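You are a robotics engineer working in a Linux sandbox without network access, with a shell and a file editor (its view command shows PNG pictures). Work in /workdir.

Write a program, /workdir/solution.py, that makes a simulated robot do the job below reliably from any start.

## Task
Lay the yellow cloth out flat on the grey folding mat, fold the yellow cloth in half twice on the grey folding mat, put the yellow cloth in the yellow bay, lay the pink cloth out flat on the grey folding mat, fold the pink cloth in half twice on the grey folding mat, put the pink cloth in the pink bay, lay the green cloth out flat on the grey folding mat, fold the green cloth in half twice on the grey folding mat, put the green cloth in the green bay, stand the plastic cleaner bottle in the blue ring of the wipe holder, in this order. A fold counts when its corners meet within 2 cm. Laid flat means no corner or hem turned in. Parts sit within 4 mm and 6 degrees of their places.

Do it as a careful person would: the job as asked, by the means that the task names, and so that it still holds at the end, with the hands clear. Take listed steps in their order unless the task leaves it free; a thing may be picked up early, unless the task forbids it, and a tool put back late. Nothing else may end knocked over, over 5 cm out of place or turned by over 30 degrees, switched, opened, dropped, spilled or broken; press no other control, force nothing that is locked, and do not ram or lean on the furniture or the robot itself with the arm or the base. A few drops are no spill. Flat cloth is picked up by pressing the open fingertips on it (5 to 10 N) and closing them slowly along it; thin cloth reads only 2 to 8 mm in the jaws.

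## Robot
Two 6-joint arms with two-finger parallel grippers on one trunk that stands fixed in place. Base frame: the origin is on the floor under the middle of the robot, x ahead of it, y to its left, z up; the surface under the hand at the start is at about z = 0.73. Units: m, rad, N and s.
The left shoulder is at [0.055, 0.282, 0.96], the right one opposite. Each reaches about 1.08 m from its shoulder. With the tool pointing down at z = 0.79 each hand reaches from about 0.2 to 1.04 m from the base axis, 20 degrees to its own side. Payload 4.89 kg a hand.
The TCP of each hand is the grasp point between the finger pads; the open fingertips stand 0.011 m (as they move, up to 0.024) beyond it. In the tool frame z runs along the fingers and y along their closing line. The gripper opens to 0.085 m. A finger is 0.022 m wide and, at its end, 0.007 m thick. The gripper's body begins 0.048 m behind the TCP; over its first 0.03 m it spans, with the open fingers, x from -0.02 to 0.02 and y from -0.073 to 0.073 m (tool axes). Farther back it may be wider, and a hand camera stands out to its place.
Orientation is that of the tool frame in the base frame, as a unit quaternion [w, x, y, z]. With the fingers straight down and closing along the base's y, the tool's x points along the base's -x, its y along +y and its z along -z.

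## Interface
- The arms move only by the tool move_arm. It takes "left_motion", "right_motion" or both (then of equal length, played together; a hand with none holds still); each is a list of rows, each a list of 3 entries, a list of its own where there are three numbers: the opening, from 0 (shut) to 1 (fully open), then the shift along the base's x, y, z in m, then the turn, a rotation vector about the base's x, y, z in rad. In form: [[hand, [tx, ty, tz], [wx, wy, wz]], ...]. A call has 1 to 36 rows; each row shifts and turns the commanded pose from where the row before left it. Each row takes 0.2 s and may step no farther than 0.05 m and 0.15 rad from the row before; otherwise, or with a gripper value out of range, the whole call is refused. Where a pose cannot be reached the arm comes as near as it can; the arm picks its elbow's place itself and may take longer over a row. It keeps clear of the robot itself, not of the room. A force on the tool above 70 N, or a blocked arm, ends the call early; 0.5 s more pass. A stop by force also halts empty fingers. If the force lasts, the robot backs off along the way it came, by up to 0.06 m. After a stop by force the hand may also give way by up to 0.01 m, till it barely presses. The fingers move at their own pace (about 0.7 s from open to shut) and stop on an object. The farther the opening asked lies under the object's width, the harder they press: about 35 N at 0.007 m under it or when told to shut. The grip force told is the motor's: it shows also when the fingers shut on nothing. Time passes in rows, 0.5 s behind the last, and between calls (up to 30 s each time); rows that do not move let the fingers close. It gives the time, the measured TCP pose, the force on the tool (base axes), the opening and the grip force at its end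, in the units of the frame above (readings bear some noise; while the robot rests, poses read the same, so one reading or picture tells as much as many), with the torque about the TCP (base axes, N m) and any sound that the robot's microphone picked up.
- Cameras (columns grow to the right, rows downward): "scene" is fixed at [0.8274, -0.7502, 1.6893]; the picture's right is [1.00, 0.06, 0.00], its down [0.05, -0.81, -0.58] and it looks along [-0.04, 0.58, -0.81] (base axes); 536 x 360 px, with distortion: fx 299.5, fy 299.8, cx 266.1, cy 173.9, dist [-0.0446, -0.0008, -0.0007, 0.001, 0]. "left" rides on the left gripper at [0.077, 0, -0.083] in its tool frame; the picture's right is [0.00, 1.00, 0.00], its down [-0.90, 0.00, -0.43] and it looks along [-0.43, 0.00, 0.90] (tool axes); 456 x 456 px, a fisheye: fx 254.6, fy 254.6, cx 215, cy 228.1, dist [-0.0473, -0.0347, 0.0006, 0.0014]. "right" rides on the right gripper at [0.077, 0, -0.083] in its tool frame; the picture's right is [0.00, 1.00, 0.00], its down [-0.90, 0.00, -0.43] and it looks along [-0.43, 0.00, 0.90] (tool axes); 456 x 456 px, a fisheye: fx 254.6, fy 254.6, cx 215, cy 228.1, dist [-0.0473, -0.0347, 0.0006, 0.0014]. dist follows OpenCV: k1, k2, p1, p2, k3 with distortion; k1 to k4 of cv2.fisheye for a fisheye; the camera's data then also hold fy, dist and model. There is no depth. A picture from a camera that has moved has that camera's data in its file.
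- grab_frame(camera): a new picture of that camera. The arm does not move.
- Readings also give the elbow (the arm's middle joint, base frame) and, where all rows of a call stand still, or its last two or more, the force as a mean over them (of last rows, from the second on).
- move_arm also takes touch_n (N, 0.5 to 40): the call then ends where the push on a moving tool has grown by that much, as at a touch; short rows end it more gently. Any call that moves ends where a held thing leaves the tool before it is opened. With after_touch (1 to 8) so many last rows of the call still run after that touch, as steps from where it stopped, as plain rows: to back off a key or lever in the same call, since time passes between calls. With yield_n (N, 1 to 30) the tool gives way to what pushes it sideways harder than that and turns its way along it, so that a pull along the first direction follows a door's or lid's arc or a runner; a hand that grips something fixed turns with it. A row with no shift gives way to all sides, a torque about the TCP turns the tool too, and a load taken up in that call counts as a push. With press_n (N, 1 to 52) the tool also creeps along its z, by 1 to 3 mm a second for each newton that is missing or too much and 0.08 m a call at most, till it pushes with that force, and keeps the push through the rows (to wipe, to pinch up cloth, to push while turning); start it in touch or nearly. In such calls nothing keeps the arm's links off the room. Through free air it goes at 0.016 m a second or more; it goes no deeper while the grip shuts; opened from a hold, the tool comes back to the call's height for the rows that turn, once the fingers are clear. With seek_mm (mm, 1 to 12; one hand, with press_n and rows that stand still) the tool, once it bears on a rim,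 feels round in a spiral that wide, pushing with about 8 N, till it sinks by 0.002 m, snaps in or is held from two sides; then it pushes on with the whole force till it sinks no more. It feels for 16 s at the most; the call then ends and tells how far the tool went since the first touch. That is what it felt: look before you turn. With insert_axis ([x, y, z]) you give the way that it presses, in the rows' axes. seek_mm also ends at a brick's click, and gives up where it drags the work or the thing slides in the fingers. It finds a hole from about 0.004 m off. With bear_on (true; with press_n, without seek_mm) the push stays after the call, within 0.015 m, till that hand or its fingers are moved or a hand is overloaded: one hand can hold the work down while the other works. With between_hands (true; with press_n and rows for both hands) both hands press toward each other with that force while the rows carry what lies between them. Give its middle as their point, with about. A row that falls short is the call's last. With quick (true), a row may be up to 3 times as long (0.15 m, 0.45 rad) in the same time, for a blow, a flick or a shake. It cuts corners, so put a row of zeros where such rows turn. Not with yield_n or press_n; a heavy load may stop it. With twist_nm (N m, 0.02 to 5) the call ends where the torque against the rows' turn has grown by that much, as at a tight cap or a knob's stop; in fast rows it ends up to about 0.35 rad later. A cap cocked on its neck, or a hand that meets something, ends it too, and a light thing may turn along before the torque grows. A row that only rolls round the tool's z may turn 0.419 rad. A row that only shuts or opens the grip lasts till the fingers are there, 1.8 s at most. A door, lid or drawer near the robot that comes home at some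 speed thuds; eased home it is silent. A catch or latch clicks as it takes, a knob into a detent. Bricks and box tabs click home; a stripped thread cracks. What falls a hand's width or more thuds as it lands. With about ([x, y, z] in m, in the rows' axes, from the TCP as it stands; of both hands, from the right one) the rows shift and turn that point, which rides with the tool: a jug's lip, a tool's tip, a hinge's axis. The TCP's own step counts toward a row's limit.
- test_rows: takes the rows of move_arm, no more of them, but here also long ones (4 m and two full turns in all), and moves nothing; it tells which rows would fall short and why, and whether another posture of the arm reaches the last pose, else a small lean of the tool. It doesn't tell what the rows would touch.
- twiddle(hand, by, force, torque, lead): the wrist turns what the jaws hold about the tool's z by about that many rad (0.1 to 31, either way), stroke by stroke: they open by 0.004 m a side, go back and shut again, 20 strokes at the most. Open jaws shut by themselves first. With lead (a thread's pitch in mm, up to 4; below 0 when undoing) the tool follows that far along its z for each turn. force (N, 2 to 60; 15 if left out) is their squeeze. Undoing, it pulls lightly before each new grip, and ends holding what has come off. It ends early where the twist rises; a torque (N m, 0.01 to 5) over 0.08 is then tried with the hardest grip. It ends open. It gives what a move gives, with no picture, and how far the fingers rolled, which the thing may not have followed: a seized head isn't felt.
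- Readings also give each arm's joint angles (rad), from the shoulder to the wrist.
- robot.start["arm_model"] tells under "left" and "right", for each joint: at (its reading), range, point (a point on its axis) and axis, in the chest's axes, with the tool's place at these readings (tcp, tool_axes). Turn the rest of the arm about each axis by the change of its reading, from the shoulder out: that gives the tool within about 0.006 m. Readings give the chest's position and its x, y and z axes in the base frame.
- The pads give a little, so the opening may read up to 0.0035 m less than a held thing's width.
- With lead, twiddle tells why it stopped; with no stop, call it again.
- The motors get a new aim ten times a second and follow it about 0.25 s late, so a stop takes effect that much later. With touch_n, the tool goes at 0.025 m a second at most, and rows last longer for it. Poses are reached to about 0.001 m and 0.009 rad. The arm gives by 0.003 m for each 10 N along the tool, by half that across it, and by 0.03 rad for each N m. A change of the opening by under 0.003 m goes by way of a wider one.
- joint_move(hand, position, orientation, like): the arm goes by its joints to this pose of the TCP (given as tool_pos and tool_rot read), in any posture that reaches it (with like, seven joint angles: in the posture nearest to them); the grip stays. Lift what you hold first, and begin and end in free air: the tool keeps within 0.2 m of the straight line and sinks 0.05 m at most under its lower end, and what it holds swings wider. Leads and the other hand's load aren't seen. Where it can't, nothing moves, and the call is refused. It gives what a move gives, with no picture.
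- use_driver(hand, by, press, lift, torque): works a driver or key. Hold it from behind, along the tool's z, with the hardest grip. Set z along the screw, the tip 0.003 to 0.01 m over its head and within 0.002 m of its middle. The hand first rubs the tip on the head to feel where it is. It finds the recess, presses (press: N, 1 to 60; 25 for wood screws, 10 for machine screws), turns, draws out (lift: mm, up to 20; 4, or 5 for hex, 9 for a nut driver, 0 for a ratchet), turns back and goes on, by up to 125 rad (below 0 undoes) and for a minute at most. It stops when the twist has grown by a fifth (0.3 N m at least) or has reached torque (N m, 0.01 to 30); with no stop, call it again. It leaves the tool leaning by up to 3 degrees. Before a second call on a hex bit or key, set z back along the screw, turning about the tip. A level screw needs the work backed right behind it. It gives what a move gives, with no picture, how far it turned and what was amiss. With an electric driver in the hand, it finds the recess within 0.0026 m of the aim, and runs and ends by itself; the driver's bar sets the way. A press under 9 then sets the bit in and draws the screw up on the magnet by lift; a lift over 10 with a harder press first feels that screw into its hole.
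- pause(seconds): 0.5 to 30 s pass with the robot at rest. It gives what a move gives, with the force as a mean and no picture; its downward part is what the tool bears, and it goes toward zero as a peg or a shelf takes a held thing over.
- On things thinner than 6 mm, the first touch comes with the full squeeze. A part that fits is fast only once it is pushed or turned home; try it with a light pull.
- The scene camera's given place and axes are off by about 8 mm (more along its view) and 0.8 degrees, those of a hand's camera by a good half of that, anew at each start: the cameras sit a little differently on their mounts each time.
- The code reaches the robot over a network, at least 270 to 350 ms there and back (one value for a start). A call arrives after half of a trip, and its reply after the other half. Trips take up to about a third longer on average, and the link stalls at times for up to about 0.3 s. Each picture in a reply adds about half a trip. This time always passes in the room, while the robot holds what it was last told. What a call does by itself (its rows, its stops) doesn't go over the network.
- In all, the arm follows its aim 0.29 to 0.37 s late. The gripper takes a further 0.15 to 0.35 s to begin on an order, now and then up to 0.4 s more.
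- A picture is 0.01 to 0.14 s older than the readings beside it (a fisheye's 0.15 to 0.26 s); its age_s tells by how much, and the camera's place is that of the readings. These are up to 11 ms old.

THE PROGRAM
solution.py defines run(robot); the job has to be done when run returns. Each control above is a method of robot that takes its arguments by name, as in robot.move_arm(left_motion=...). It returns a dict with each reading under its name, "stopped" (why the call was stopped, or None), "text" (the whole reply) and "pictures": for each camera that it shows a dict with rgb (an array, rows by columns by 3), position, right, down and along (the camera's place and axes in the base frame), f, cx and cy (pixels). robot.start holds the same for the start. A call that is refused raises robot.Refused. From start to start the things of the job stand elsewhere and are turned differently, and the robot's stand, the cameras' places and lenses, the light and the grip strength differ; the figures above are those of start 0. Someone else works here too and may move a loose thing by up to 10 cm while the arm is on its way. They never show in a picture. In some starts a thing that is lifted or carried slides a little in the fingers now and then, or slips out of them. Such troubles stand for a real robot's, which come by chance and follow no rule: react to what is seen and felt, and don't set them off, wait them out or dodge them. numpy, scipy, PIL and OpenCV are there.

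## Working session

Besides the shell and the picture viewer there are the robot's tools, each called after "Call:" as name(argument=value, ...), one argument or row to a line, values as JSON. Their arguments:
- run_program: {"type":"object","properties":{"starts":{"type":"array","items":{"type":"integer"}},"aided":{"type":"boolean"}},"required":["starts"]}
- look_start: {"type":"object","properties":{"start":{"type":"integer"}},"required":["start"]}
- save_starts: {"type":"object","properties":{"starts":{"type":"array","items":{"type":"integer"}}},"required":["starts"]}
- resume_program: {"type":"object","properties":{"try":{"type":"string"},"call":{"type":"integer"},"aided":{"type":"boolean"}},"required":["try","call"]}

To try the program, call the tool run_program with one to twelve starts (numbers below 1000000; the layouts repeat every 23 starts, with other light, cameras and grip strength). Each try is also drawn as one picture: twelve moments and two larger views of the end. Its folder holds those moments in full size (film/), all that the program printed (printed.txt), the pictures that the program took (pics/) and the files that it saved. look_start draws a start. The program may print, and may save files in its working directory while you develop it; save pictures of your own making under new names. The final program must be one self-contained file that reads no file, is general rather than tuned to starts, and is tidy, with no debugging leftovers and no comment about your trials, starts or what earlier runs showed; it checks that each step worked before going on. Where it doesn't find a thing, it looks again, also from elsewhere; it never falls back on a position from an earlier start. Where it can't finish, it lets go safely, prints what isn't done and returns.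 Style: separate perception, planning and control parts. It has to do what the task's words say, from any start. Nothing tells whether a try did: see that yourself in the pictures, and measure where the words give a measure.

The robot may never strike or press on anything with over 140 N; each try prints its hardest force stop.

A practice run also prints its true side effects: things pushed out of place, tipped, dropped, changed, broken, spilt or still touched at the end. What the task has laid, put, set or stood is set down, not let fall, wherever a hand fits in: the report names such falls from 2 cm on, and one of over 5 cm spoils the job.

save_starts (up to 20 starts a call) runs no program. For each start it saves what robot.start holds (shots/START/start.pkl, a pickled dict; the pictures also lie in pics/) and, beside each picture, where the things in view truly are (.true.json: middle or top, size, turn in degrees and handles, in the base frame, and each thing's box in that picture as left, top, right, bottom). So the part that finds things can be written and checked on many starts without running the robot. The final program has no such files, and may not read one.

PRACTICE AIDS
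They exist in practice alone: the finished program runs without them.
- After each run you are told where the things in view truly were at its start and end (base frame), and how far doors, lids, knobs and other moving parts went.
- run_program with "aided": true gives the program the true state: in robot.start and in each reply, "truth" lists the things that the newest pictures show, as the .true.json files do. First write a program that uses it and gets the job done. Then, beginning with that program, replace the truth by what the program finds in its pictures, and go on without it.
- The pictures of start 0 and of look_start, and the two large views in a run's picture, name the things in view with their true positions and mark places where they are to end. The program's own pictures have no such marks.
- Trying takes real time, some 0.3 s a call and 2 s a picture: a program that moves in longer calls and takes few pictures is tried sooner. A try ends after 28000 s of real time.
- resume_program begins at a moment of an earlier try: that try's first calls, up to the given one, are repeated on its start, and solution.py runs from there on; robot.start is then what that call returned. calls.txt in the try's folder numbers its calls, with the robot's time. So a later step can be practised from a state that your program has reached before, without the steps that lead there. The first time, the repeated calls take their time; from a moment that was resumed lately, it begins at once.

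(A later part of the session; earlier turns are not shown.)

```bash
cd /workdir; cat src/1_common.py src/2_perception.py
```

```text
"""Flattens three cloths, folds each twice, puts each in its bay and stands the bottle in its ring.

Three parts follow the shared helpers: perception (pictures to things on the table), planning
(things to grips and paths) and control (paths to robot calls, with a check after each step).
"""
from dataclasses import dataclass, field, replace
from itertools import combinations, product

import cv2
import numpy as np
from scipy.optimize import least_squares
from scipy.spatial.transform import Rotation
import time, pickle  #DBG
LOGF = []  #DBG
def log(*a):  #DBG
    if not LOGF: LOGF.append(open('log.txt', 'w'))  #DBG
    print(*[np.round(x, 4).tolist() if isinstance(x, np.ndarray) else round(float(x), 4) if isinstance(x, (float, np.floating)) else x for x in a], file=LOGF[0], flush=True)  #DBG
OPT = {}  #DBG

HANDS = ("left", "right")
SIDE = {"left": 1.0, "right": -1.0}
OTHER = {"left": "right", "right": "left"}
CLOTHS = ("yellow", "pink", "green")
UP = np.array([0.0, 0.0, 1.0])

TABLE_Z = 0.73
TABLE_MIDDLE, TABLE_HALF = np.array([0.9, -0.12]), np.array([0.33, 0.66])     # the part that is searched
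MAT_Z = TABLE_Z + 0.003
HOLDER_FLOOR_Z = TABLE_Z + 0.005
HOLDER_WALL = 0.013         # its thickness
BAY_FRAME = 0.015
BOTTLE_WIDTH = 0.05
CAP_HEIGHT = 0.122          # of the cap's middle over the bottle's foot
CLOTH_SIDE = 0.256
CLOTH_THICKNESS = 0.0012


def norm(v):
    return np.linalg.norm(v, axis=-1)


def unit(v):
    v = np.asarray(v, float)
    return v / np.maximum(norm(v), 1e-12)[..., None]


def heading(angle):
    return np.array([np.cos(angle), np.sin(angle)])


def bearing(v):
    return np.arctan2(v[..., 1], v[..., 0])


def wrap(angle, period=2 * np.pi):
    return (angle + period / 2) % period - period / 2


def perp(v):
    return np.array([-v[1], v[0]])


def turned(v, angle):
    return np.cos(angle) * v + np.sin(angle) * perp(v)


def cross(a, b):
    return a[..., 0] * b[..., 1] - a[..., 1] * b[..., 0]


def at(xy, z):
    return np.array([xy[0], xy[1], z])


def bell(x, width):
    return np.exp(-(x / width) ** 2)


@dataclass
class Square:
    """A square lying level at height z."""
    centre: np.ndarray
    yaw: float
    side: float
    z: float

    def point(self, ahead, left=0.0):
        return self.centre + ahead * heading(self.yaw) + left * perp(heading(self.yaw))

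    def normals(self):
        return np.array([heading(self.yaw + k * np.pi / 2) for k in range(4)])

    def outside(self, xy):
        """How far points lie outside the square; below zero inside it."""
        return ((np.asarray(xy) - self.centre) @ self.normals().T).max(-1) - self.side / 2


# ======================================================================================
# Perception
# ======================================================================================

# Hue, its tolerance (degrees) and the least saturation of each colour.
COLOURS = {"yellow": (47, 17, 0.38), "pink": (338, 24, 0.2), "green": (138, 35, 0.24),
           "blue": (212, 22, 0.4), "orange": (14, 14, 0.55)}


class View:
    """One picture with its camera model; mount is the camera's shift and turn in its own axes."""

    def __init__(self, camera, picture, mount=np.zeros(6)):
        self.camera = camera
        self.rgb = np.asarray(picture["rgb"])
        self.fisheye = picture.get("model") == "fisheye"
        self.focal = np.array([picture["f"], picture.get("fy", picture["f"])])
        self.centre = np.array([picture["cx"], picture["cy"]])
        self.dist = np.array(picture.get("dist", np.zeros(5)), float)
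        self.given_place = np.array(picture["position"], float)
        self.given_axes = Rotation.from_matrix([picture["right"], picture["down"], picture["along"]]).as_matrix()
        self.correct(mount)

    def correct(self, mount):
        self.place = self.given_place + mount[:3] @ self.given_axes
        self.axes = Rotation.from_rotvec(mount[3:]).as_matrix().T @ self.given_axes

    def project(self, points):
        x, y, z = np.moveaxis((np.asarray(points, float) - self.place) @ self.axes.T, -1, 0)
        k = self.dist
        if self.fisheye:
            r = np.maximum(np.hypot(x, y), 1e-9)
            angle = np.arctan2(r, z)
            t = np.minimum(angle, 1.25) ** 2
            scale = angle * (1 + t * (k[0] + t * (k[1] + t * (k[2] + t * k[3])))) / r
            u, v = x * scale, y * scale
        else:
            x, y = x / np.maximum(z, 1e-3), y / np.maximum(z, 1e-3)
            t = np.minimum(x * x + y * y, 2.5)
            scale = 1 + t * (k[0] + t * (k[1] + t * k[4]))
            u = x * scale + 2 * k[2] * x * y + k[3] * (t + 2 * x * x)
            v = y * scale + k[2] * (t + 2 * y * y) + 2 * k[3] * x * y
        return np.stack([u, v], -1) * self.focal + self.centre

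    def rays(self, pixels):
        pixels = np.asarray(pixels, float).reshape(-1, 1, 2)
        matrix = np.array([[self.focal[0], 0, self.centre[0]], [0, self.focal[1], self.centre[1]], [0, 0, 1]])
        undistort = cv2.fisheye.undistortPoints if self.fisheye else cv2.undistortPoints
        flat = undistort(pixels, matrix, self.dist)[:, 0]
        return unit(np.c_[flat, np.ones(len(flat))] @ self.axes)

    def on_plane(self, pixels, z):
        rays = self.rays(pixels)
        return (self.place + rays * ((z - self.place[2]) / rays[:, 2])[:, None])[:, :2]


class Grid:
    """A top view of part of the table: rows run along -x, columns along -y."""

    def __init__(self, centre, half, step):
        half = np.broadcast_to(half, 2)
        self.step = step
        self.corner = np.asarray(centre[:2], float) + half
        self.shape = tuple(int(round(2 * h / step)) for h in half)

    def xy(self, pixels):
        return self.corner - np.asarray(pixels, float)[..., ::-1] * self.step

    def pixels(self, xy):
        return ((self.corner - np.asarray(xy, float)) / self.step)[..., ::-1]

    def warp(self, view, z, cell=8):
        """The picture as it would look from above if all that it shows lay at height z."""
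        rows, cols = (n // cell + 3 for n in self.shape)
        xy = self.xy(np.moveaxis(np.indices((rows, cols))[::-1], 0, -1) * cell - (cell + 1) / 2)
        coarse = view.project(np.dstack([xy, np.full((rows, cols), z)])).astype(np.float32)
        fine = cv2.resize(coarse, None, fx=cell, fy=cell)[cell:cell + self.shape[0], cell:cell + self.shape[1]]
        return cv2.remap(view.rgb, np.ascontiguousarray(fine), None, cv2.INTER_LINEAR).astype(np.float32)

    def fill(self, mask, square, value, margin=0.0):
        reach = square.side / 2 + margin
        corners = [square.point(a * reach, b * reach) for a, b in ((1, 1), (1, -1), (-1, -1), (-1, 1))]
        cv2.fillPoly(mask, [np.round(self.pixels(corners)).astype(np.int32)], value)


def sample(image, pixels):
    return cv2.remap(image, np.asarray(pixels, np.float32), None, cv2.INTER_LINEAR)


def balanced(image):
    """The picture with the colour cast of its greys taken out, scaled to 0..1."""
    few = image[::5, ::5].reshape(-1, 3).astype(np.float32)
    grey = few[(few.min(1) > 40) & (few.max(1) < 245) & (np.ptp(few, axis=1) < 0.2 * few.max(1))]
    gain = 1 / np.median(grey / grey.mean(1, keepdims=True), axis=0) if len(grey) > 50 else np.ones(3)
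    return (image * (gain / 255).astype(np.float32)).astype(np.float32)


def colour_mask(image, colour):
    """Where a balanced picture has this colour; a blurred border is cut halfway."""
    hue, tolerance, saturation = COLOURS[colour]
    h, s, v = cv2.split(cv2.cvtColor(cv2.GaussianBlur(image, (0, 0), 0.8), cv2.COLOR_RGB2HSV))
    loose = (np.abs(wrap(h - hue, 360)) < tolerance) & (v > 0.07)
    core = loose & (s > saturation)
    if core.sum() < 20:
        return core.astype(np.uint8)
    chroma = s * v
    mask = loose & ((chroma > 0.5 * np.median(chroma[core])) | (s > 0.8 * np.median(s[core])))
    return mask.astype(np.uint8) & cv2.dilate(core.astype(np.uint8), np.ones((5, 5)))


def blobs(mask):
    """The outer contours of a mask, the largest first."""
    return sorted(cv2.findContours(mask, cv2.RETR_EXTERNAL, cv2.CHAIN_APPROX_NONE)[0],
                  key=cv2.contourArea, reverse=True)


def area_of(polygon):
    return cross(polygon, np.roll(polygon, -1, 0)).sum() / 2


def outline_of(mask, grid):
    """The border of the largest blob: smoothed, counterclockwise, a point each millimetre."""
    found = blobs(mask)
    if not found or cv2.contourArea(found[0]) * grid.step ** 2 < 0.002:
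        return None
    points = grid.xy(found[0][:, 0])
    points = sum(w * np.roll(points, k, 0) for k, w in zip(range(-2, 3), (1, 2, 3, 2, 1))) / 9
    points = points if area_of(points) > 0 else points[::-1]
    closed = np.vstack([points, points[:1]])
    run = np.r_[0, np.cumsum(norm(np.diff(closed, axis=0)))]
    even = np.linspace(0, run[-1], int(run[-1] / 0.001), endpoint=False)
    points = np.c_[np.interp(even, run, closed[:, 0]), np.interp(even, run, closed[:, 1])]
    along = unit(np.roll(points, -2, 0) - np.roll(points, 2, 0))
    return points + 0.5 * grid.step * np.c_[along[:, 1], -along[:, 0]]


def fit_line(points):
    """A point on the line through the points, and its direction from the first toward the last."""
    x, y, px, py = cv2.fitLine((points * 1000).astype(np.float32), cv2.DIST_HUBER, 1.0, 0.01, 0.01).ravel()
    direction = np.array([x, y], float)
    return np.array([px, py], float) / 1000, direction * (1 if direction @ (points[-1] - points[0]) > 0 else -1)


def meet(line, other):
    (p, d), (q, e) = line, other
    return p + d * cross(q - p, e) / (cross(d, e) or 1e-9)


def triangulate(places, rays):
    """The point nearest to all the rays, and its greatest distance from one of them."""
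    across = [np.eye(3) - np.outer(ray, ray) for ray in rays]
    point = np.linalg.lstsq(sum(across), sum(m @ p for m, p in zip(across, places)), rcond=None)[0]
    return point, max(norm(m @ (point - p)) for m, p in zip(across, places))


# ---------------------------------------------------------------- the mat and the cameras

def find_mat(view):
    """The large plain light square on the table, roughly."""
    grid = Grid(TABLE_MIDDLE, TABLE_HALF, 0.003)
    top = cv2.GaussianBlur(grid.warp(view, TABLE_Z), (0, 0), 0.8)
    grey = top.mean(2)
    plain = np.ptp(top, axis=2) < 0.22 * grey
    best, best_fill = None, 0.85
    for level in range(70, 220, 15):
        mask = cv2.morphologyEx((plain & (grey > level)).astype(np.uint8), cv2.MORPH_OPEN, np.ones((9, 9)))
        for contour in blobs(mask):
            box = grid.xy(cv2.boxPoints(cv2.minAreaRect(contour)))
            sides = norm(box[1:3] - box[:2])
            fill = cv2.contourArea(contour) * grid.step ** 2 / max(sides.max(), 1e-3) ** 2
            if 1.05 * CLOTH_SIDE < sides.min() and sides.max() < 1.8 * CLOTH_SIDE and fill > best_fill:
                best = Square(box.mean(0), wrap(bearing(box[1] - box[0]), np.pi / 2), sides.mean(), MAT_Z)
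                best_fill = fill
    return best


def mat_edge_pixels(view, mat, span):
    """Pixels where the light mat meets the dark table, and the number of the side that each lies on."""
    grey = view.rgb.astype(np.float32).mean(2)
    chroma = np.ptp(view.rgb, axis=2).astype(np.float32)
    across = np.arange(-span, span, 0.0005)
    pixels, sides = [], []
    for side, normal in enumerate(mat.normals()):
        feet = mat.centre + mat.side * (normal / 2 + np.outer(np.linspace(-0.46, 0.46, 24), perp(normal)))
        xy = feet[:, None] + across[:, None] * normal
        scan = view.project(np.dstack([xy, np.full(xy.shape[:2], mat.z)]))
        level, tint = sample(grey, scan), sample(chroma, scan)
        drop = -cv2.Sobel(cv2.GaussianBlur(level, (13, 1), 2.0), cv2.CV_32F, 1, 0, ksize=1)
        for i, j in enumerate(drop.argmax(1)):
            if not 9 <= j < len(across) - 9:
                continue
            inner, outer = level[i, j - 9], level[i, j + 9]
            if 0.25 * inner < outer < 0.75 * inner and tint[i, j - 9:j + 9].max() < 0.22 * inner:
                before, peak, after = drop[i, j - 1:j + 2]
                shift = 0.5 * (before - after) / min(before - 2 * peak + after, -1e-6)
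                pixels.append(scan[i, j] + shift * (scan[i, j + 1] - scan[i, j]))
                sides.append(side)
    return np.reshape(pixels, (-1, 2)), np.array(sides, int)


def calibrate(views, mat):
    """Fits the mat (at its known height) and the hand cameras' mounts to the mat's edges in the views."""
    guess = np.r_[mat.centre, mat.yaw, mat.side, np.zeros(12)]
    doubt = np.r_[np.ones(4), ([0.004] * 3 + [0.007] * 3) * 2]

    def apply(x):
        mounts = {"left": x[4:10], "right": x[10:]}
        for view in views:
            view.correct(mounts[view.camera])
        return Square(x[:2], x[2], x[3], mat.z), mounts

    def misfit(x, edges):
        square = apply(x)[0]
        parts = [(x - guess) / doubt]
        for view, (pixels, sides) in zip(views, edges):
            if len(sides):
                out = ((view.on_plane(pixels, mat.z) - square.centre) * square.normals()[sides]).sum(1)
                parts.append((out - square.side / 2) / 0.001)
        return np.concatenate(parts)

    x = guess
    for span in (0.024, 0.009):
        square = apply(x)[0]
        edges = [mat_edge_pixels(view, square, span) for view in views]
        x = least_squares(misfit, x, args=(edges,), loss="cauchy", f_scale=100 * span, x_scale=0.003, max_nfev=15).x
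    return apply(x)


def find_brink(views, mat):
    """How far the table reaches in front of the mat's middle: there its tint gives way to the floor's."""
    out = mat.side / 2 + np.arange(0.006, 0.12, 0.001)
    xy = np.array([[mat.point(-ahead, left) for ahead in out] for left in np.linspace(-0.4, 0.4, 30) * mat.side])
    change = np.zeros(len(out) - 8)
    for view in views:
        colour = sample(view.rgb.astype(np.float32), view.project(np.dstack([xy, np.full(xy.shape[:2], TABLE_Z)])))
        seen, warmth = colour.min(2) > 15, np.log((colour[..., 0] + 1) / (colour[..., 2] + 1))
        change += np.median(np.where(seen[:, 8:] & seen[:, :-8], warmth[:, 8:] - warmth[:, :-8], 0), axis=0)
    return out[4 + np.convolve(np.abs(change), np.ones(7), "same").argmax()]


# ---------------------------------------------------------------- cloth

@dataclass
class Tip:
    """A point where a cloth's outline turns sharply outward."""
    xy: np.ndarray
    legs: np.ndarray        # the directions in which the outline leaves it
    angle: float            # between the legs
    straight: float         # how far both legs run straight
    height: float = 0.0     # above the surface

    @property
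    def outward(self):
        return -unit(self.legs.sum(0))

    @property
    def cornerness(self):
        """0..1: how much it looks like a real corner of the cloth lying flat."""
        square = bell(self.angle - np.pi / 2, 0.3)
        return square * min(self.straight / 0.04, 1) * (0.3 + 0.7 * bell(max(self.height, 0), 0.012))


def find_tips(outline):
    ahead, behind = np.roll(outline, -10, 0) - outline, outline - np.roll(outline, 10, 0)
    turn = wrap(bearing(ahead) - bearing(behind))
    peaks = (turn > 0.5) & (turn >= np.max([np.roll(turn, k) for k in range(-9, 10)], axis=0))
    tips = []
    for i in np.flatnonzero(peaks):
        lines, straight = [], []
        for way in (1, -1):
            leg = outline[(i + way * np.arange(4, 70)) % len(outline)]
            point, direction = fit_line(leg[:19])
            strays = np.abs(cross(leg - point, direction)) > 0.001 + 0.08 * norm(leg - leg[0])
            lines.append((point, direction))
            straight.append(0.001 * (4 + np.argmax(np.r_[strays, True])))
        legs = np.array([direction for _, direction in lines])
        apex = meet(*lines)
        sharp = norm(apex - outline[i]) < 0.0045
        tips.append(Tip(apex if sharp else outline[i], legs, np.arccos(np.clip(legs[0] @ legs[1], -1, 1)),
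                        min(straight) * (1 if sharp else 0.4)))
    return tips


def pair_tips(views, tip_sets, z):
    """The tips that both views show, placed in space."""
    matches = []
    for (i, a), (j, b) in product(*map(enumerate, tip_sets)):
        if norm(a.xy - b.xy) < 0.04 and a.outward @ b.outward > 0.6:
            rays = [unit(at(tip.xy, z) - view.place) for tip, view in zip((a, b), views)]
            point, miss = triangulate([view.place for view in views], rays)
            if miss < 0.003 and -0.007 < point[2] - z < 0.05:
                matches.append((miss + 0.1 * abs(point[2] - z), i, j, point))
    tips, used = [], set()
    for _, i, j, point in sorted(matches, key=lambda match: match[0]):
        if not used & {(0, i), (1, j)}:
            used |= {(0, i), (1, j)}
            a, b = tip_sets[0][i], tip_sets[1][j]
            angle = max(a.angle, b.angle, key=lambda value: abs(value - np.pi / 2))
            tips.append(Tip(point[:2], unit(a.legs + b.legs), (a.angle + b.angle + angle) / 3,
                            (a.straight + b.straight) / 2, point[2] - z))
    return tips


@dataclass
class Quad:
    """Four straight sides fitted to an outline."""
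    corners: np.ndarray     # counterclockwise
    gaps: np.ndarray        # from each corner to the outline
    stray: float            # the outline's greatest distance from the sides

    @property
    def centre(self):
        return self.corners.mean(0)

    @property
    def sides(self):
        return norm(np.roll(self.corners, -1, 0) - self.corners)

    @property
    def middles(self):
        return (np.roll(self.corners, -1, 0) + self.corners) / 2

    @property
    def normals(self):
        along = unit(np.roll(self.corners, -1, 0) - self.corners)
        return np.c_[along[:, 1], -along[:, 0]]

    @property
    def skew(self):
        return np.abs((self.normals * np.roll(self.normals, 1, 0)).sum(1)).max()


def fit_quad(outline):
    box = cv2.boxPoints(cv2.minAreaRect((outline * 1000).astype(np.float32))).astype(float) / 1000
    quad = Quad(box if area_of(box) > 0 else box[::-1], np.zeros(4), 0.0)
    for _ in range(2):
        lines = []
        nearest = (outline @ quad.normals.T - (quad.middles * quad.normals).sum(1)).argmax(1)
        for k in range(4):
            along = (outline - quad.middles[k]) @ perp(quad.normals[k])
            points = outline[(nearest == k) & (np.abs(along) < 0.42 * quad.sides[k])]
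            lines.append(fit_line(points) if len(points) > 20 else (quad.middles[k], perp(quad.normals[k])))
        quad.corners = np.array([meet(lines[k - 1], lines[k]) for k in range(4)])
    quad.gaps = norm(outline[:, None] - quad.corners).min(0)
    quad.stray = np.abs((outline @ quad.normals.T - (quad.middles * quad.normals).sum(1)).max(1)).max()
    return quad


@dataclass
class Cloth:
    """A cloth as seen from above."""
    outline: np.ndarray
    tips: list
    shade: np.ndarray       # the shadow beside each point of the outline: hardly any where a hem lies flat
    others: np.ndarray      # points of the other cloths nearby

    def __post_init__(self):
        self.area = area_of(self.outline)
        moments = cv2.moments((self.outline * 1000).astype(np.float32))
        self.centre = np.array([moments["m10"], moments["m01"]]) / moments["m00"] / 1000
        self.quad = fit_quad(self.outline)

    def depth(self, xy):
        """How far a point lies inside the outline."""
        contour = (self.outline * 1000).astype(np.float32)
        return cv2.pointPolygonTest(contour, tuple(float(v) * 1000 for v in xy), True) / 1000

    def index(self, xy):
        return int(norm(self.outline - xy).argmin())

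    def border_point(self, xy):
        return self.outline[self.index(xy)]

    def border(self, a, b):
        """The numbers of the outline's points from a to b, the shorter way round."""
        first, count = self.index(a), len(self.outline)
        span = (self.index(b) - first + count // 2) % count - count // 2
        return (first + np.arange(0, span + np.sign(span + 0.5), np.sign(span + 0.5)).astype(int)) % count

    def run(self, tip, way):
        """The outline from a tip on (way: 1 or -1), as far as it goes without a bend."""
        points = self.outline[(self.index(tip.xy) + way * np.arange(int(1000 * CLOTH_SIDE))) % len(self.outline)]
        course = bearing(points[14:] - points[:-14])[3:]
        bends = np.abs(wrap(course - course[6])) > 0.33
        return points[:10 + np.argmax(np.r_[bends, True])]

    def room(self, xy):
        """How far a point is from the other cloths."""
        return norm(self.others - xy).min() if len(self.others) else 1.0


def edge_shade(views, outline, z):
    """How much darker the surface is right beside each point of an outline than a little farther out."""
    along = unit(np.roll(outline, -4, 0) - np.roll(outline, 4, 0))
    out = np.c_[along[:, 1], -along[:, 0]]
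    xy = outline[:, None] + np.arange(0.001, 0.018, 0.001)[:, None] * out[:, None]
    shades, facing = [], []
    for view in views:
        level = sample(view.rgb.max(2).astype(np.float32), view.project(np.dstack([xy, np.full(xy.shape[:2], z)])))
        level = cv2.GaussianBlur(level, (1, 13), 0, sigmaY=3)
        shades.append(1 - level[:, :6].min(1) / np.maximum(level[:, 11:].mean(1), 1))
        facing.append(((view.place[:2] - outline) * out).sum(1))
    return np.clip(np.where(facing[0] > facing[1], *shades), 0, 0.4)


def cloth_mask(top, colour, grid, bay):
    """Where a top view has this colour, less the narrow frame of the bay that has it too."""
    mask = cv2.morphologyEx(colour_mask(top, colour), cv2.MORPH_CLOSE, np.ones((3, 3)))
    away = np.ones(grid.shape, np.uint8)
    grid.fill(away, bay, 0, HOLDER_WALL)
    if (mask > away).any():
        width = int(1.7 * BAY_FRAME / grid.step) | 1
        away |= cv2.morphologyEx(mask, cv2.MORPH_OPEN, np.ones((width, width)))
    return mask & away


def find_cloth(views, colour, grid, z, bays):
    """The cloth of this colour in two views."""
    tops = [balanced(grid.warp(view, z + CLOTH_THICKNESS)) for view in views]
    masks = [cloth_mask(top, colour, grid, bays[colour]) for top in tops]
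    both = outline_of(masks[0] & masks[1], grid)
    if both is None:
        return None
    tips = pair_tips(views, [find_tips(outline_of(mask, grid)) for mask in masks], z + CLOTH_THICKNESS)
    for tip in find_tips(both):
        if all(norm(tip.xy - known.xy) > 0.015 for known in tips):
            tips.append(replace(tip, straight=0.5 * tip.straight, height=0.01))
    others = np.zeros((0, 2))
    for other in set(CLOTHS) - {colour}:
        mask = colour_mask(np.ascontiguousarray(tops[0][::4, ::4]), other)
        points = grid.xy(4 * np.argwhere(cv2.morphologyEx(mask, cv2.MORPH_OPEN, np.ones((3, 3))))[:, ::-1])
        others = np.vstack([others, points[bays[other].outside(points) > HOLDER_WALL]])
    return Cloth(both, tips, edge_shade(views, both, z), others)


def spot_cloth(views, colour, bay):
    """The middle of the largest patch of this colour on the table in any of the views."""
    grid = Grid(TABLE_MIDDLE, TABLE_HALF, 0.004)
    patches = []
    for view in views:
        mask = cloth_mask(balanced(grid.warp(view, TABLE_Z + 0.01)), colour, grid, bay)
        patches += blobs(cv2.morphologyEx(mask, cv2.MORPH_OPEN, np.ones((5, 5))))[:1]
    patch = max(patches, key=cv2.contourArea, default=None)
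    if patch is None or cv2.contourArea(patch) * grid.step ** 2 < 0.003:
        return None
    return grid.xy(patch[:, 0].mean(0))


def is_flat(cloth):
    """Whether all four hems lie out straight at their full length."""
    quad = cloth.quad
    return (quad.sides.min() > CLOTH_SIDE - 0.012 and quad.sides.max() < 1.1 * CLOTH_SIDE and quad.skew < 0.12
            and quad.gaps.max() < 0.008 and quad.stray < 0.009)


def is_folded(cloth, folds):
    """Whether the outline is that of the cloth halved once or twice, with its layers on each other."""
    quad = cloth.quad
    sides = np.roll(quad.sides, -quad.sides.argmin())
    excess = sides - CLOTH_SIDE / np.array([2, folds, 2, folds])
    return (excess.min() > -0.014 and excess.max() < 0.013 and quad.skew < 0.15
            and quad.gaps.max() < 0.014 and quad.stray < 0.012)


def is_stowed(views, colour, bay):
    """Whether a folded cloth covers the middle of its bay and keeps within the walls."""
    grid = Grid(bay.centre, bay.side / 2 + 0.04, 0.001)
    masks = [colour_mask(balanced(grid.warp(view, bay.z + 0.004)), colour) for view in views]
    middle, within = np.zeros((2, *grid.shape), np.uint8)
    grid.fill(middle, bay, 1, -BAY_FRAME - 0.003)
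    grid.fill(within, bay, 1, 0.004)
    covered, beyond = (masks[0] & masks[1] & middle).sum(), ((masks[0] & masks[1]) > within).sum()
    log('STOWED', covered * grid.step ** 2 / (CLOTH_SIDE / 2) ** 2, beyond * grid.step ** 2)  #DBG
    return covered * grid.step ** 2 > 0.7 * (CLOTH_SIDE / 2) ** 2 and beyond * grid.step ** 2 < 0.0002


# ---------------------------------------------------------------- the holder and the bottle

def find_bay(view, colour):
    """The square that a frame of this colour marks on the holder's floor."""
    grid = Grid(TABLE_MIDDLE, TABLE_HALF, 0.0015)
    mask = colour_mask(balanced(grid.warp(view, HOLDER_FLOOR_Z)), colour)
    count, labels, boxes, _ = cv2.connectedComponentsWithStats(1 - mask, connectivity=4)
    for label in range(1, count):
        if 0.008 < boxes[label, cv2.CC_STAT_AREA] * grid.step ** 2 < 0.04:
            outline = outline_of((labels == label).astype(np.uint8), grid)
            quad = fit_quad(outline)
            if np.ptp(quad.sides) < 0.012 and quad.skew < 0.1 and quad.stray < 0.008:
                yaw = np.angle(np.exp(4j * bearing(quad.normals)).sum()) / 4
                return Square(quad.centre, yaw, quad.sides.mean() + 2 * BAY_FRAME, HOLDER_FLOOR_Z)
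    return None


def coloured_blobs(view, colour):
    mask = colour_mask(balanced(view.rgb), colour)
    return [contour for contour in blobs(mask) if cv2.contourArea(contour) > 12]


@dataclass
class Ring:
    centre: np.ndarray
    radius: float           # outside
    top: float


def find_ring(views, near):
    """Fits an upright cylinder to the blue patch near a point, as all the views show it."""
    borders = []
    for view in views:
        for contour in coloured_blobs(view, "blue"):
            pixels = contour[:, 0].astype(float)
            xy = view.on_plane(pixels, HOLDER_FLOOR_Z + 0.02)
            if 0.002 < abs(area_of(xy)) < 0.012 and norm(xy.mean(0) - near) < 0.3:
                borders.append((view, pixels + 0.5 * unit(pixels - pixels.mean(0)), xy.mean(0)))
                break
    if not borders:
        return None
    feet = np.vstack([view.on_plane(pixels, HOLDER_FLOOR_Z) for view, pixels, _ in borders])
    slopes = np.vstack([view.on_plane(pixels, HOLDER_FLOOR_Z + 1) for view, pixels, _ in borders]) - feet

    def misfit(x):
        rise = np.clip(((x[:2] - feet) * slopes).sum(1) / (slopes ** 2).sum(1), 0, x[3])
        return norm(feet + rise[:, None] * slopes - x[:2]) - x[2]

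    fit = least_squares(misfit, [*borders[0][2], 0.035, 0.03], loss="soft_l1", f_scale=0.001)
    return Ring(fit.x[:2], fit.x[2], HOLDER_FLOOR_Z + fit.x[3]) if np.median(np.abs(fit.fun)) < 0.003 else None


def cap_sights(view):
    """The ray to each orange patch, and the angle that the patch spans."""
    for contour in coloured_blobs(view, "orange")[:8]:
        moments = cv2.moments(contour)
        middle = np.array([moments["m10"], moments["m01"]]) / moments["m00"]
        yield view.rays(middle)[0], np.sqrt(moments["m00"] + len(contour) / 2) / view.focal[0]


def shows_cap(view, cap):
    """Whether the bottle's cap is still at this point."""
    distance = norm(cap - view.place)
    log('SHOWS', [(round(norm(view.place + distance * ray - cap), 4), round(width * distance, 4)) for ray, width in cap_sights(view)])  #DBG
    return any(norm(view.place + distance * ray - cap) < 0.01 and 0.018 < width * distance < 0.034
               for ray, width in cap_sights(view))


def find_cap(views):
    """The middle of the bottle's orange cap, from the two views that place it best."""
    sights = [(view, *sight) for view in views for sight in cap_sights(view)]
    best, least = None, np.inf
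    for pair in combinations(sights, 2):
        (a, ray_a, _), (b, ray_b, _) = pair
        parallax = norm(np.cross(ray_a, ray_b))
        if a is b or parallax < 0.2:
            continue
        point, miss = triangulate([a.place, b.place], [ray_a, ray_b])
        widths = [width * (point - view.place) @ ray for view, ray, width in pair]
        on_table = (np.abs(point[:2] - TABLE_MIDDLE) < TABLE_HALF).all() and -0.01 < point[2] - TABLE_Z < 0.22
        if on_table and miss < 0.015 and 0.016 < min(widths) and max(widths) < 0.04:
            doubt = (miss + 0.004 * sum(norm(point - view.place) for view in (a, b))) / parallax
            if doubt < least:
                best, least = point, doubt
    return best
```

```bash
cd /workdir; cat src/3_planning.py | head -330
```

```text
# ======================================================================================
# Planning
# ======================================================================================

OPEN = 0.085
PINCH_GAP = 0.038           # fingers that start closer together often slide over the cloth
SHOULDER = {hand: np.array([0.06, 0.42 * SIDE[hand], 0.96]) for hand in HANDS}
UPPER_ARM, FOREARM, WRIST_OFFSET, WRIST_LINK, TOOL_LENGTH = 0.425, 0.392, 0.134, 0.1, 0.242
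YAW_RANGE = 2.6             # how far a hand may be turned from its arm's heading
SHELF = np.array([0.775, 0.5])      # the arms stay out of the room beyond this x and y
LEVEL = np.zeros(2)

# Balls that cover a hand with its camera: x, y, z in the tool frame, and the radius.
HAND_BALLS = np.array([[0, 0.018, 0, 0.02], [0, -0.018, 0, 0.02], [0, 0.048, -0.055, 0.025],
                       [0, -0.048, -0.055, 0.025], [0, 0, -0.1, 0.048], [0, 0, -0.16, 0.048],
                       [0.072, 0, -0.1, 0.038], [-0.04, 0, -0.125, 0.038], [0, 0, -0.26, 0.062]])


def tip_length(gap):
    """How far the fingertips stand beyond the TCP."""
    return 0.024 - 0.013 * (gap / OPEN) ** 2.5


def lean_matrix(lean):
    return cv2.Rodrigues(np.array([lean[1], -lean[0], 0.0]))[0]


@dataclass
class Pose:
    """A hand pointing down, turned by yaw, its fingers then swung toward lean by |lean| rad.

    The fingers close across heading(yaw); the camera sits behind them, seen along that heading.
    """
    pos: np.ndarray
    yaw: float
    gap: float
    lean: np.ndarray

    @classmethod
    def measured(cls, position, quaternion, gap, near_yaw):
        axes = Rotation.from_quat(np.roll(quaternion, -1)).as_matrix()
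        lean = unit(axes[:2, 2]) * np.arccos(np.clip(-axes[2, 2], -1, 1))
        yaw = bearing(-lean_matrix(lean).T @ axes[:, 0])
        return cls(np.array(position, float), near_yaw + wrap(yaw - near_yaw), gap, lean)

    @property
    def axes(self):
        c, s = heading(self.yaw)
        return lean_matrix(self.lean) @ np.array([[-c, -s, 0], [-s, c, 0], [0, 0, -1]])

    @property
    def axis(self):
        return -lean_matrix(self.lean)[:, 2]

    @property
    def tip(self):
        return self.pos + tip_length(self.gap) * self.axis

    def moved(self, shift=0.0, gap=None):
        return replace(self, pos=self.pos + shift, gap=self.gap if gap is None else gap)

    def toward(self, goal, share):
        return Pose(self.pos + share * (goal.pos - self.pos), self.yaw + share * (goal.yaw - self.yaw),
                    goal.gap, self.lean + share * (goal.lean - self.lean))


def finger_dip(pose):
    """How far the lowest corner of a leaning hand's fingertips lies under their middle."""
    return 0.011 * abs(pose.axes[2, 0]) + (pose.gap / 2 + 0.007) * abs(pose.axes[2, 1])


def arm_heading(hand, point):
    out = point[:2] - SHOULDER[hand][:2]
    return bearing(out) + SIDE[hand] * np.arcsin(WRIST_OFFSET / max(norm(out), 0.14))


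def wrist_points(hand, pose):
    """The three wrist joints, from the hand back to the forearm."""
    axis = pose.axis
    flange = pose.pos - TOOL_LENGTH * axis
    x, y = perp(heading(arm_heading(hand, flange)))
    middle = flange - WRIST_LINK * unit([-axis[2] * y, axis[2] * x, axis[0] * y - axis[1] * x])
    return flange, middle, middle + SIDE[hand] * WRIST_OFFSET * np.array([x, y, 0])


def spare_reach(hand, pose):
    return UPPER_ARM + FOREARM - norm(wrist_points(hand, pose)[2] - SHOULDER[hand])


def arm_balls(hand, pose):
    """Balls that cover a hand, its wrist and its forearm."""
    flange, middle, wrist = wrist_points(hand, pose)
    span, back = norm(SHOULDER[hand] - wrist), unit(SHOULDER[hand] - wrist)
    cosine = min((FOREARM ** 2 + span ** 2 - UPPER_ARM ** 2) / (2 * FOREARM * span), 1)
    forearm = cosine * back + np.sqrt(1 - cosine ** 2) * unit(UP - back[2] * back)
    links = [flange, middle, (middle + wrist) / 2, wrist] + [wrist + s * forearm for s in (0.08, 0.16, 0.24)]
    return (np.vstack([pose.pos + HAND_BALLS[:, :3] @ pose.axes.T, links]),
            np.r_[HAND_BALLS[:, 3], np.full(len(links), 0.062)])


def reaching(hand, tip, yaw, gap, lean=LEVEL, way=None, spare=0.012):
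    """The pose with the fingertips at tip, leaned further (toward way) as far as the reach needs."""
    way = heading(arm_heading(hand, tip)) if way is None else way
    for extra in np.arange(0, 1.0, 0.03):
        pose = Pose(tip, yaw, gap, lean + extra * way)
        pose = pose.moved(-tip_length(gap) * pose.axis)
        if spare_reach(hand, pose) >= spare:
            break
    return pose


def awkwardness(poses):
    """How far the hands are turned from where their cameras point away from each other."""
    return sum(abs(pose.yaw + 0.6 * SIDE[hand]) for hand, pose in poses.items())


def steps(poses, stages, stride=0.045):
    """Both hands' poses, row by row, through the stages; a stage maps hands to their next poses."""
    for stage in stages:
        goal = {**poses, **stage}
        count = int(np.ceil(max(max(norm(goal[h].pos - poses[h].pos) / stride, 1,
                                    (abs(goal[h].yaw - poses[h].yaw) + norm(goal[h].lean - poses[h].lean)) / 0.145)
                                for h in HANDS)))
        for i in range(1, count + 1):
            yield {hand: poses[hand].toward(goal[hand], i / count) for hand in HANDS}
        poses = goal


def lay_track(hang, brush, last=0.003):
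    """The fingertips' distance from their end and their height while they lay hanging cloth down.

    The track starts flat enough for the surface to brush the hem backward.
    """
    return [(hang + brush, hang + 0.02), (hang + brush - 0.07, hang - 0.03), (0.025, last + 0.017), (0.0, last)]


@dataclass
class Grip:
    """A pinch. Its directions are those at pick-up; they turn with the hand."""
    xy: np.ndarray          # where the fingertips come down, midway between them
    ridge: np.ndarray       # along the pleat that they raise
    facing: np.ndarray      # what has to point forward when the cloth is laid
    inward: np.ndarray      # the step to a second try
    gap: float = PINCH_GAP
    stroke: np.ndarray = None       # draws the pleat flat on letting go
    lean: np.ndarray = field(default_factory=LEVEL.copy)
    drift: np.ndarray = None        # the hand's shift while the fingers shut
    peel: np.ndarray = None         # first slides the top layer this far, to bare the one under it


@dataclass
class Handling:
    """One go at a cloth. Approach, lift and lay are lists of stages."""
    grips: dict
    approach: list
    lift: list
    lay: list
    strokes: dict           # with which the hands flatten their pleats as they let go
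    way: np.ndarray         # in which the cloth is laid
    stretch: float = 0.0    # how far two hands may part to pull the cloth taut before they lay it


@dataclass
class Tow:
    """Both hands press on the cloth and slide it over the table, which leaves no pleat."""
    grips: dict
    approach: list
    slide: dict


class Planner:
    """Finds poses and paths that the arms can reach without meeting each other, the bottle or the shelf."""

    def __init__(self):
        self.mat = None
        self.brink = None
        self.bays = {}
        self.cap = None
        self.random = np.random.default_rng(0)

    # ------------------------------------------------------------ free motion

    def clear(self, poses):
        balls = {hand: arm_balls(hand, pose) for hand, pose in poses.items()}
        for hand, (points, radii) in balls.items():
            pose = poses[hand]
            if spare_reach(hand, pose) < 0.002 or abs(pose.yaw - arm_heading(hand, pose.pos)) > YAW_RANGE:
                return False
            if (norm(np.maximum(SHELF - points[:, :2], 0)) < radii + 0.005).any():
                return False
            if self.cap is not None:
                over = np.maximum(points[:, 2] - self.cap[2], 0)
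                if (np.hypot(norm(points[:, :2] - self.cap[:2]), over) < radii + 0.035).any():
                    return False
        if len(balls) < 2:
            return True
        (a, a_radii), (b, b_radii) = balls.values()
        return (norm(a[:, None] - b) - a_radii[:, None] - b_radii).min() > 0.012

    def passable(self, poses, stages):
        return all(self.clear(row) for row in list(steps(poses, stages))[:0:-2])

    def park(self, hand):
        return reaching(hand, np.array([0.6, 0.42 * SIDE[hand] - 0.04, TABLE_Z + 0.27]), 0.0, OPEN)

    def route(self, poses, goal):
        """Stages through free air to the goal, or None."""
        parked = {hand: self.park(hand) for hand in HANDS}
        for via in ([], *([{hand: pose}] for hand, pose in goal.items()), [parked]):
            if self.passable(poses, via + [{**poses, **goal}]):
                return via + [{**poses, **goal}]
        return None

    def lookout(self, hand, xy, yaw=0.0, height=0.235):
        """A pose over a spot, drawn back toward the robot as far as it takes to be clear."""
        for back in np.arange(0, 0.3, 0.03):
            pose = reaching(hand, at(xy, TABLE_Z + height) - [back, 0, 0], yaw, OPEN)
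            if self.clear({hand: pose}):
                break
        return pose

    def watch(self):
        """Both hands over the mat, where their cameras see all of it."""
        return {hand: self.lookout(hand, self.mat.centre + [0.01, 0.11 * SIDE[hand]]) for hand in HANDS}

    def calibration_poses(self):
        return [{hand: self.lookout(hand, self.mat.centre + [-0.06, apart * SIDE[hand]], yaw * SIDE[hand], height)
                 for hand in HANDS} for apart, yaw, height in ((0.16, 0.9, 0.26), (0.13, -0.9, 0.19))]

    def viewpoints(self, xy, hand=None):
        """A hand and two goals from which its camera sees a spot, with the other hand away."""
        hand = hand or ("left" if xy[1] > self.mat.centre[1] else "right")
        middle = np.clip(xy, [0.6, -0.6], [0.92, SHELF[1] - 0.2])
        return hand, [{hand: self.lookout(hand, middle + [0, side * SIDE[hand]]), OTHER[hand]: self.park(OTHER[hand])}
                      for side in (0.07, -0.07)]

    # ------------------------------------------------------------ pinching and laying

    def inland(self, xy):
        """How far points lie from the table's front edge."""
        return (xy - self.mat.centre) @ heading(self.mat.yaw) + self.brink

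    def floor(self, grip):
        """The height of the surface under a grip, or None where a finger would meet a wall or miss the table."""
        reach = grip.gap / 2 + 0.007
        points = np.array([grip.xy + a * 0.011 * grip.ridge + b * reach * perp(grip.ridge)
                           for a in (-1, 1) for b in np.linspace(-1, 1, 5)])
        outside = np.min([bay.outside(points) for bay in self.bays.values()], axis=0)
        if outside.min() > HOLDER_WALL + 0.004 and self.inland(points).min() > 0:
            return self.mat.z
        return HOLDER_FLOOR_Z if outside.max() < -0.003 else None

    def pinch_poses(self, hand, grip):
        """The poses just over the cloth in which a hand can make this grip."""
        ahead, z = arm_heading(hand, grip.xy), self.floor(grip)
        for yaw in ahead + wrap(bearing(grip.ridge) + np.array([0, np.pi]) - ahead) if z else ():
            way = heading(ahead + wrap(yaw - ahead, np.pi))
            pose = reaching(hand, at(grip.xy, z + 0.003), yaw, grip.gap, grip.lean, way, spare=0.006)
            if norm(pose.lean - grip.lean) < 0.45 and self.clear({hand: pose}):
                yield pose.moved(finger_dip(pose) * UP)

    def approach(self, poses, pinches):
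        over = {hand: reaching(hand, pose.tip + 0.07 * UP, pose.yaw, pose.gap, pose.lean) for hand, pose in pinches.items()}
        stages = self.route(poses, {**{hand: self.park(hand) for hand in HANDS}, **over})
        return stages and stages + [{hand: pose.moved(0.01 * UP) for hand, pose in pinches.items()}, pinches]

    def carry(self, poses, grips, end, way, track, z=None, tilt=0.0, stretch=0.0):
        """The go that lifts the cloth at these grips and lays it toward way along a track, or None.

        The point midway between the hands ends at end, and the hands then lean ahead by tilt.
        """
        z = self.mat.z if z is None else z
        middle = np.mean([grip.xy for grip in grips.values()], axis=0)
        facing = sum(grip.facing for grip in grips.values())
        if len(grips) == 2:
            normal = perp(grips["left"].xy - middle)
            facing = normal * np.sign(normal @ facing)
        turn = wrap(bearing(way) - bearing(facing))
        spins = {hand: turn + wrap(bearing(way) - bearing(grip.facing) - turn) for hand, grip in grips.items()}

        def held(pinches, point, share=1.0, lean=LEVEL):
            stage = {}
            for hand, grip in grips.items():
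                pose = reaching(hand, point + at(turned(grip.xy - middle, share * turn), 0),
                                pinches[hand].yaw + share * spins[hand], 0.0, turned(grip.lean, share * turn) + lean)
                stage[hand] = pose.moved(finger_dip(pose) * UP)
            return stage

        choices = [dict(zip(grips, choice)) for choice in product(*(self.pinch_poses(*item) for item in grips.items()))]
        for pinches in sorted(choices, key=awkwardness):
            points = [at(end - back * way, z + height) for back, height in track]
            lay = [held(pinches, point, lean=-way * tilt * (1 - back / track[0][0])) for point, (back, _) in zip(points, track)]
            if not (self.clear(pinches) and all(self.clear(stage) for stage in lay)):
                continue
            raised = at(middle, min(z + 0.13, points[0][2]))
            shares = (0.0, 0.35, 0.7) if abs(turn) > 0.4 else (0.0,)
            lift = [held(pinches, raised + share * (points[0] - raised), share) for share in shares] + lay[:1]
            approach = self.approach(poses, pinches)
            if approach and self.passable(approach[-3], approach[-2:] + lift + lay[1:]):
                strokes = {hand: turned(grip.stroke, spins[hand]) for hand, grip in grips.items() if grip.stroke is not None}
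                return Handling(grips, approach, lift, lay[1:], strokes, way, stretch)
        return None

    # ------------------------------------------------------------ laying flat

    def lanes(self):
        """The end and the direction of each line along which a cloth can be drawn out over the mat."""
        for slant, side in product((0.65, -0.65, 0.0), (1, -1)):
            way = side * heading(self.mat.yaw + np.pi / 2 + slant)
            middle = self.mat.point(-0.025, 0.005) if slant else self.mat.point(-0.05, 0.06)
            yield middle + 0.155 * way, way

    def trail(self, poses, grip, cloth):
        """One hand lifts the cloth and draws it out in a line, so that its corners show."""
        def cost(hand, end, way):
            crowded = min(cloth.room(end - back * way) for back in (0, 0.1, 0.2, 0.3, 0.36)) < 0.07
            far = max(norm(xy - SHOULDER[hand][:2]) for xy in (grip.xy, end, end - 0.37 * way))
            return abs(wrap(bearing(way) - bearing(grip.facing))) / 2 + 5 * norm(end - 0.37 * way - grip.xy) + 5 * crowded + 8 * far

        for hand, (end, way) in sorted(product(HANDS, self.lanes()), key=lambda choice: cost(choice[0], *choice[1])):
            found = self.carry(poses, {hand: grip}, end, way, lay_track(0.32, 0.05))
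            if found:
                return found
        return None

    def spread(self, poses, option):
        """Two hands lift the cloth, pull it taut and lay it over the mat.
```

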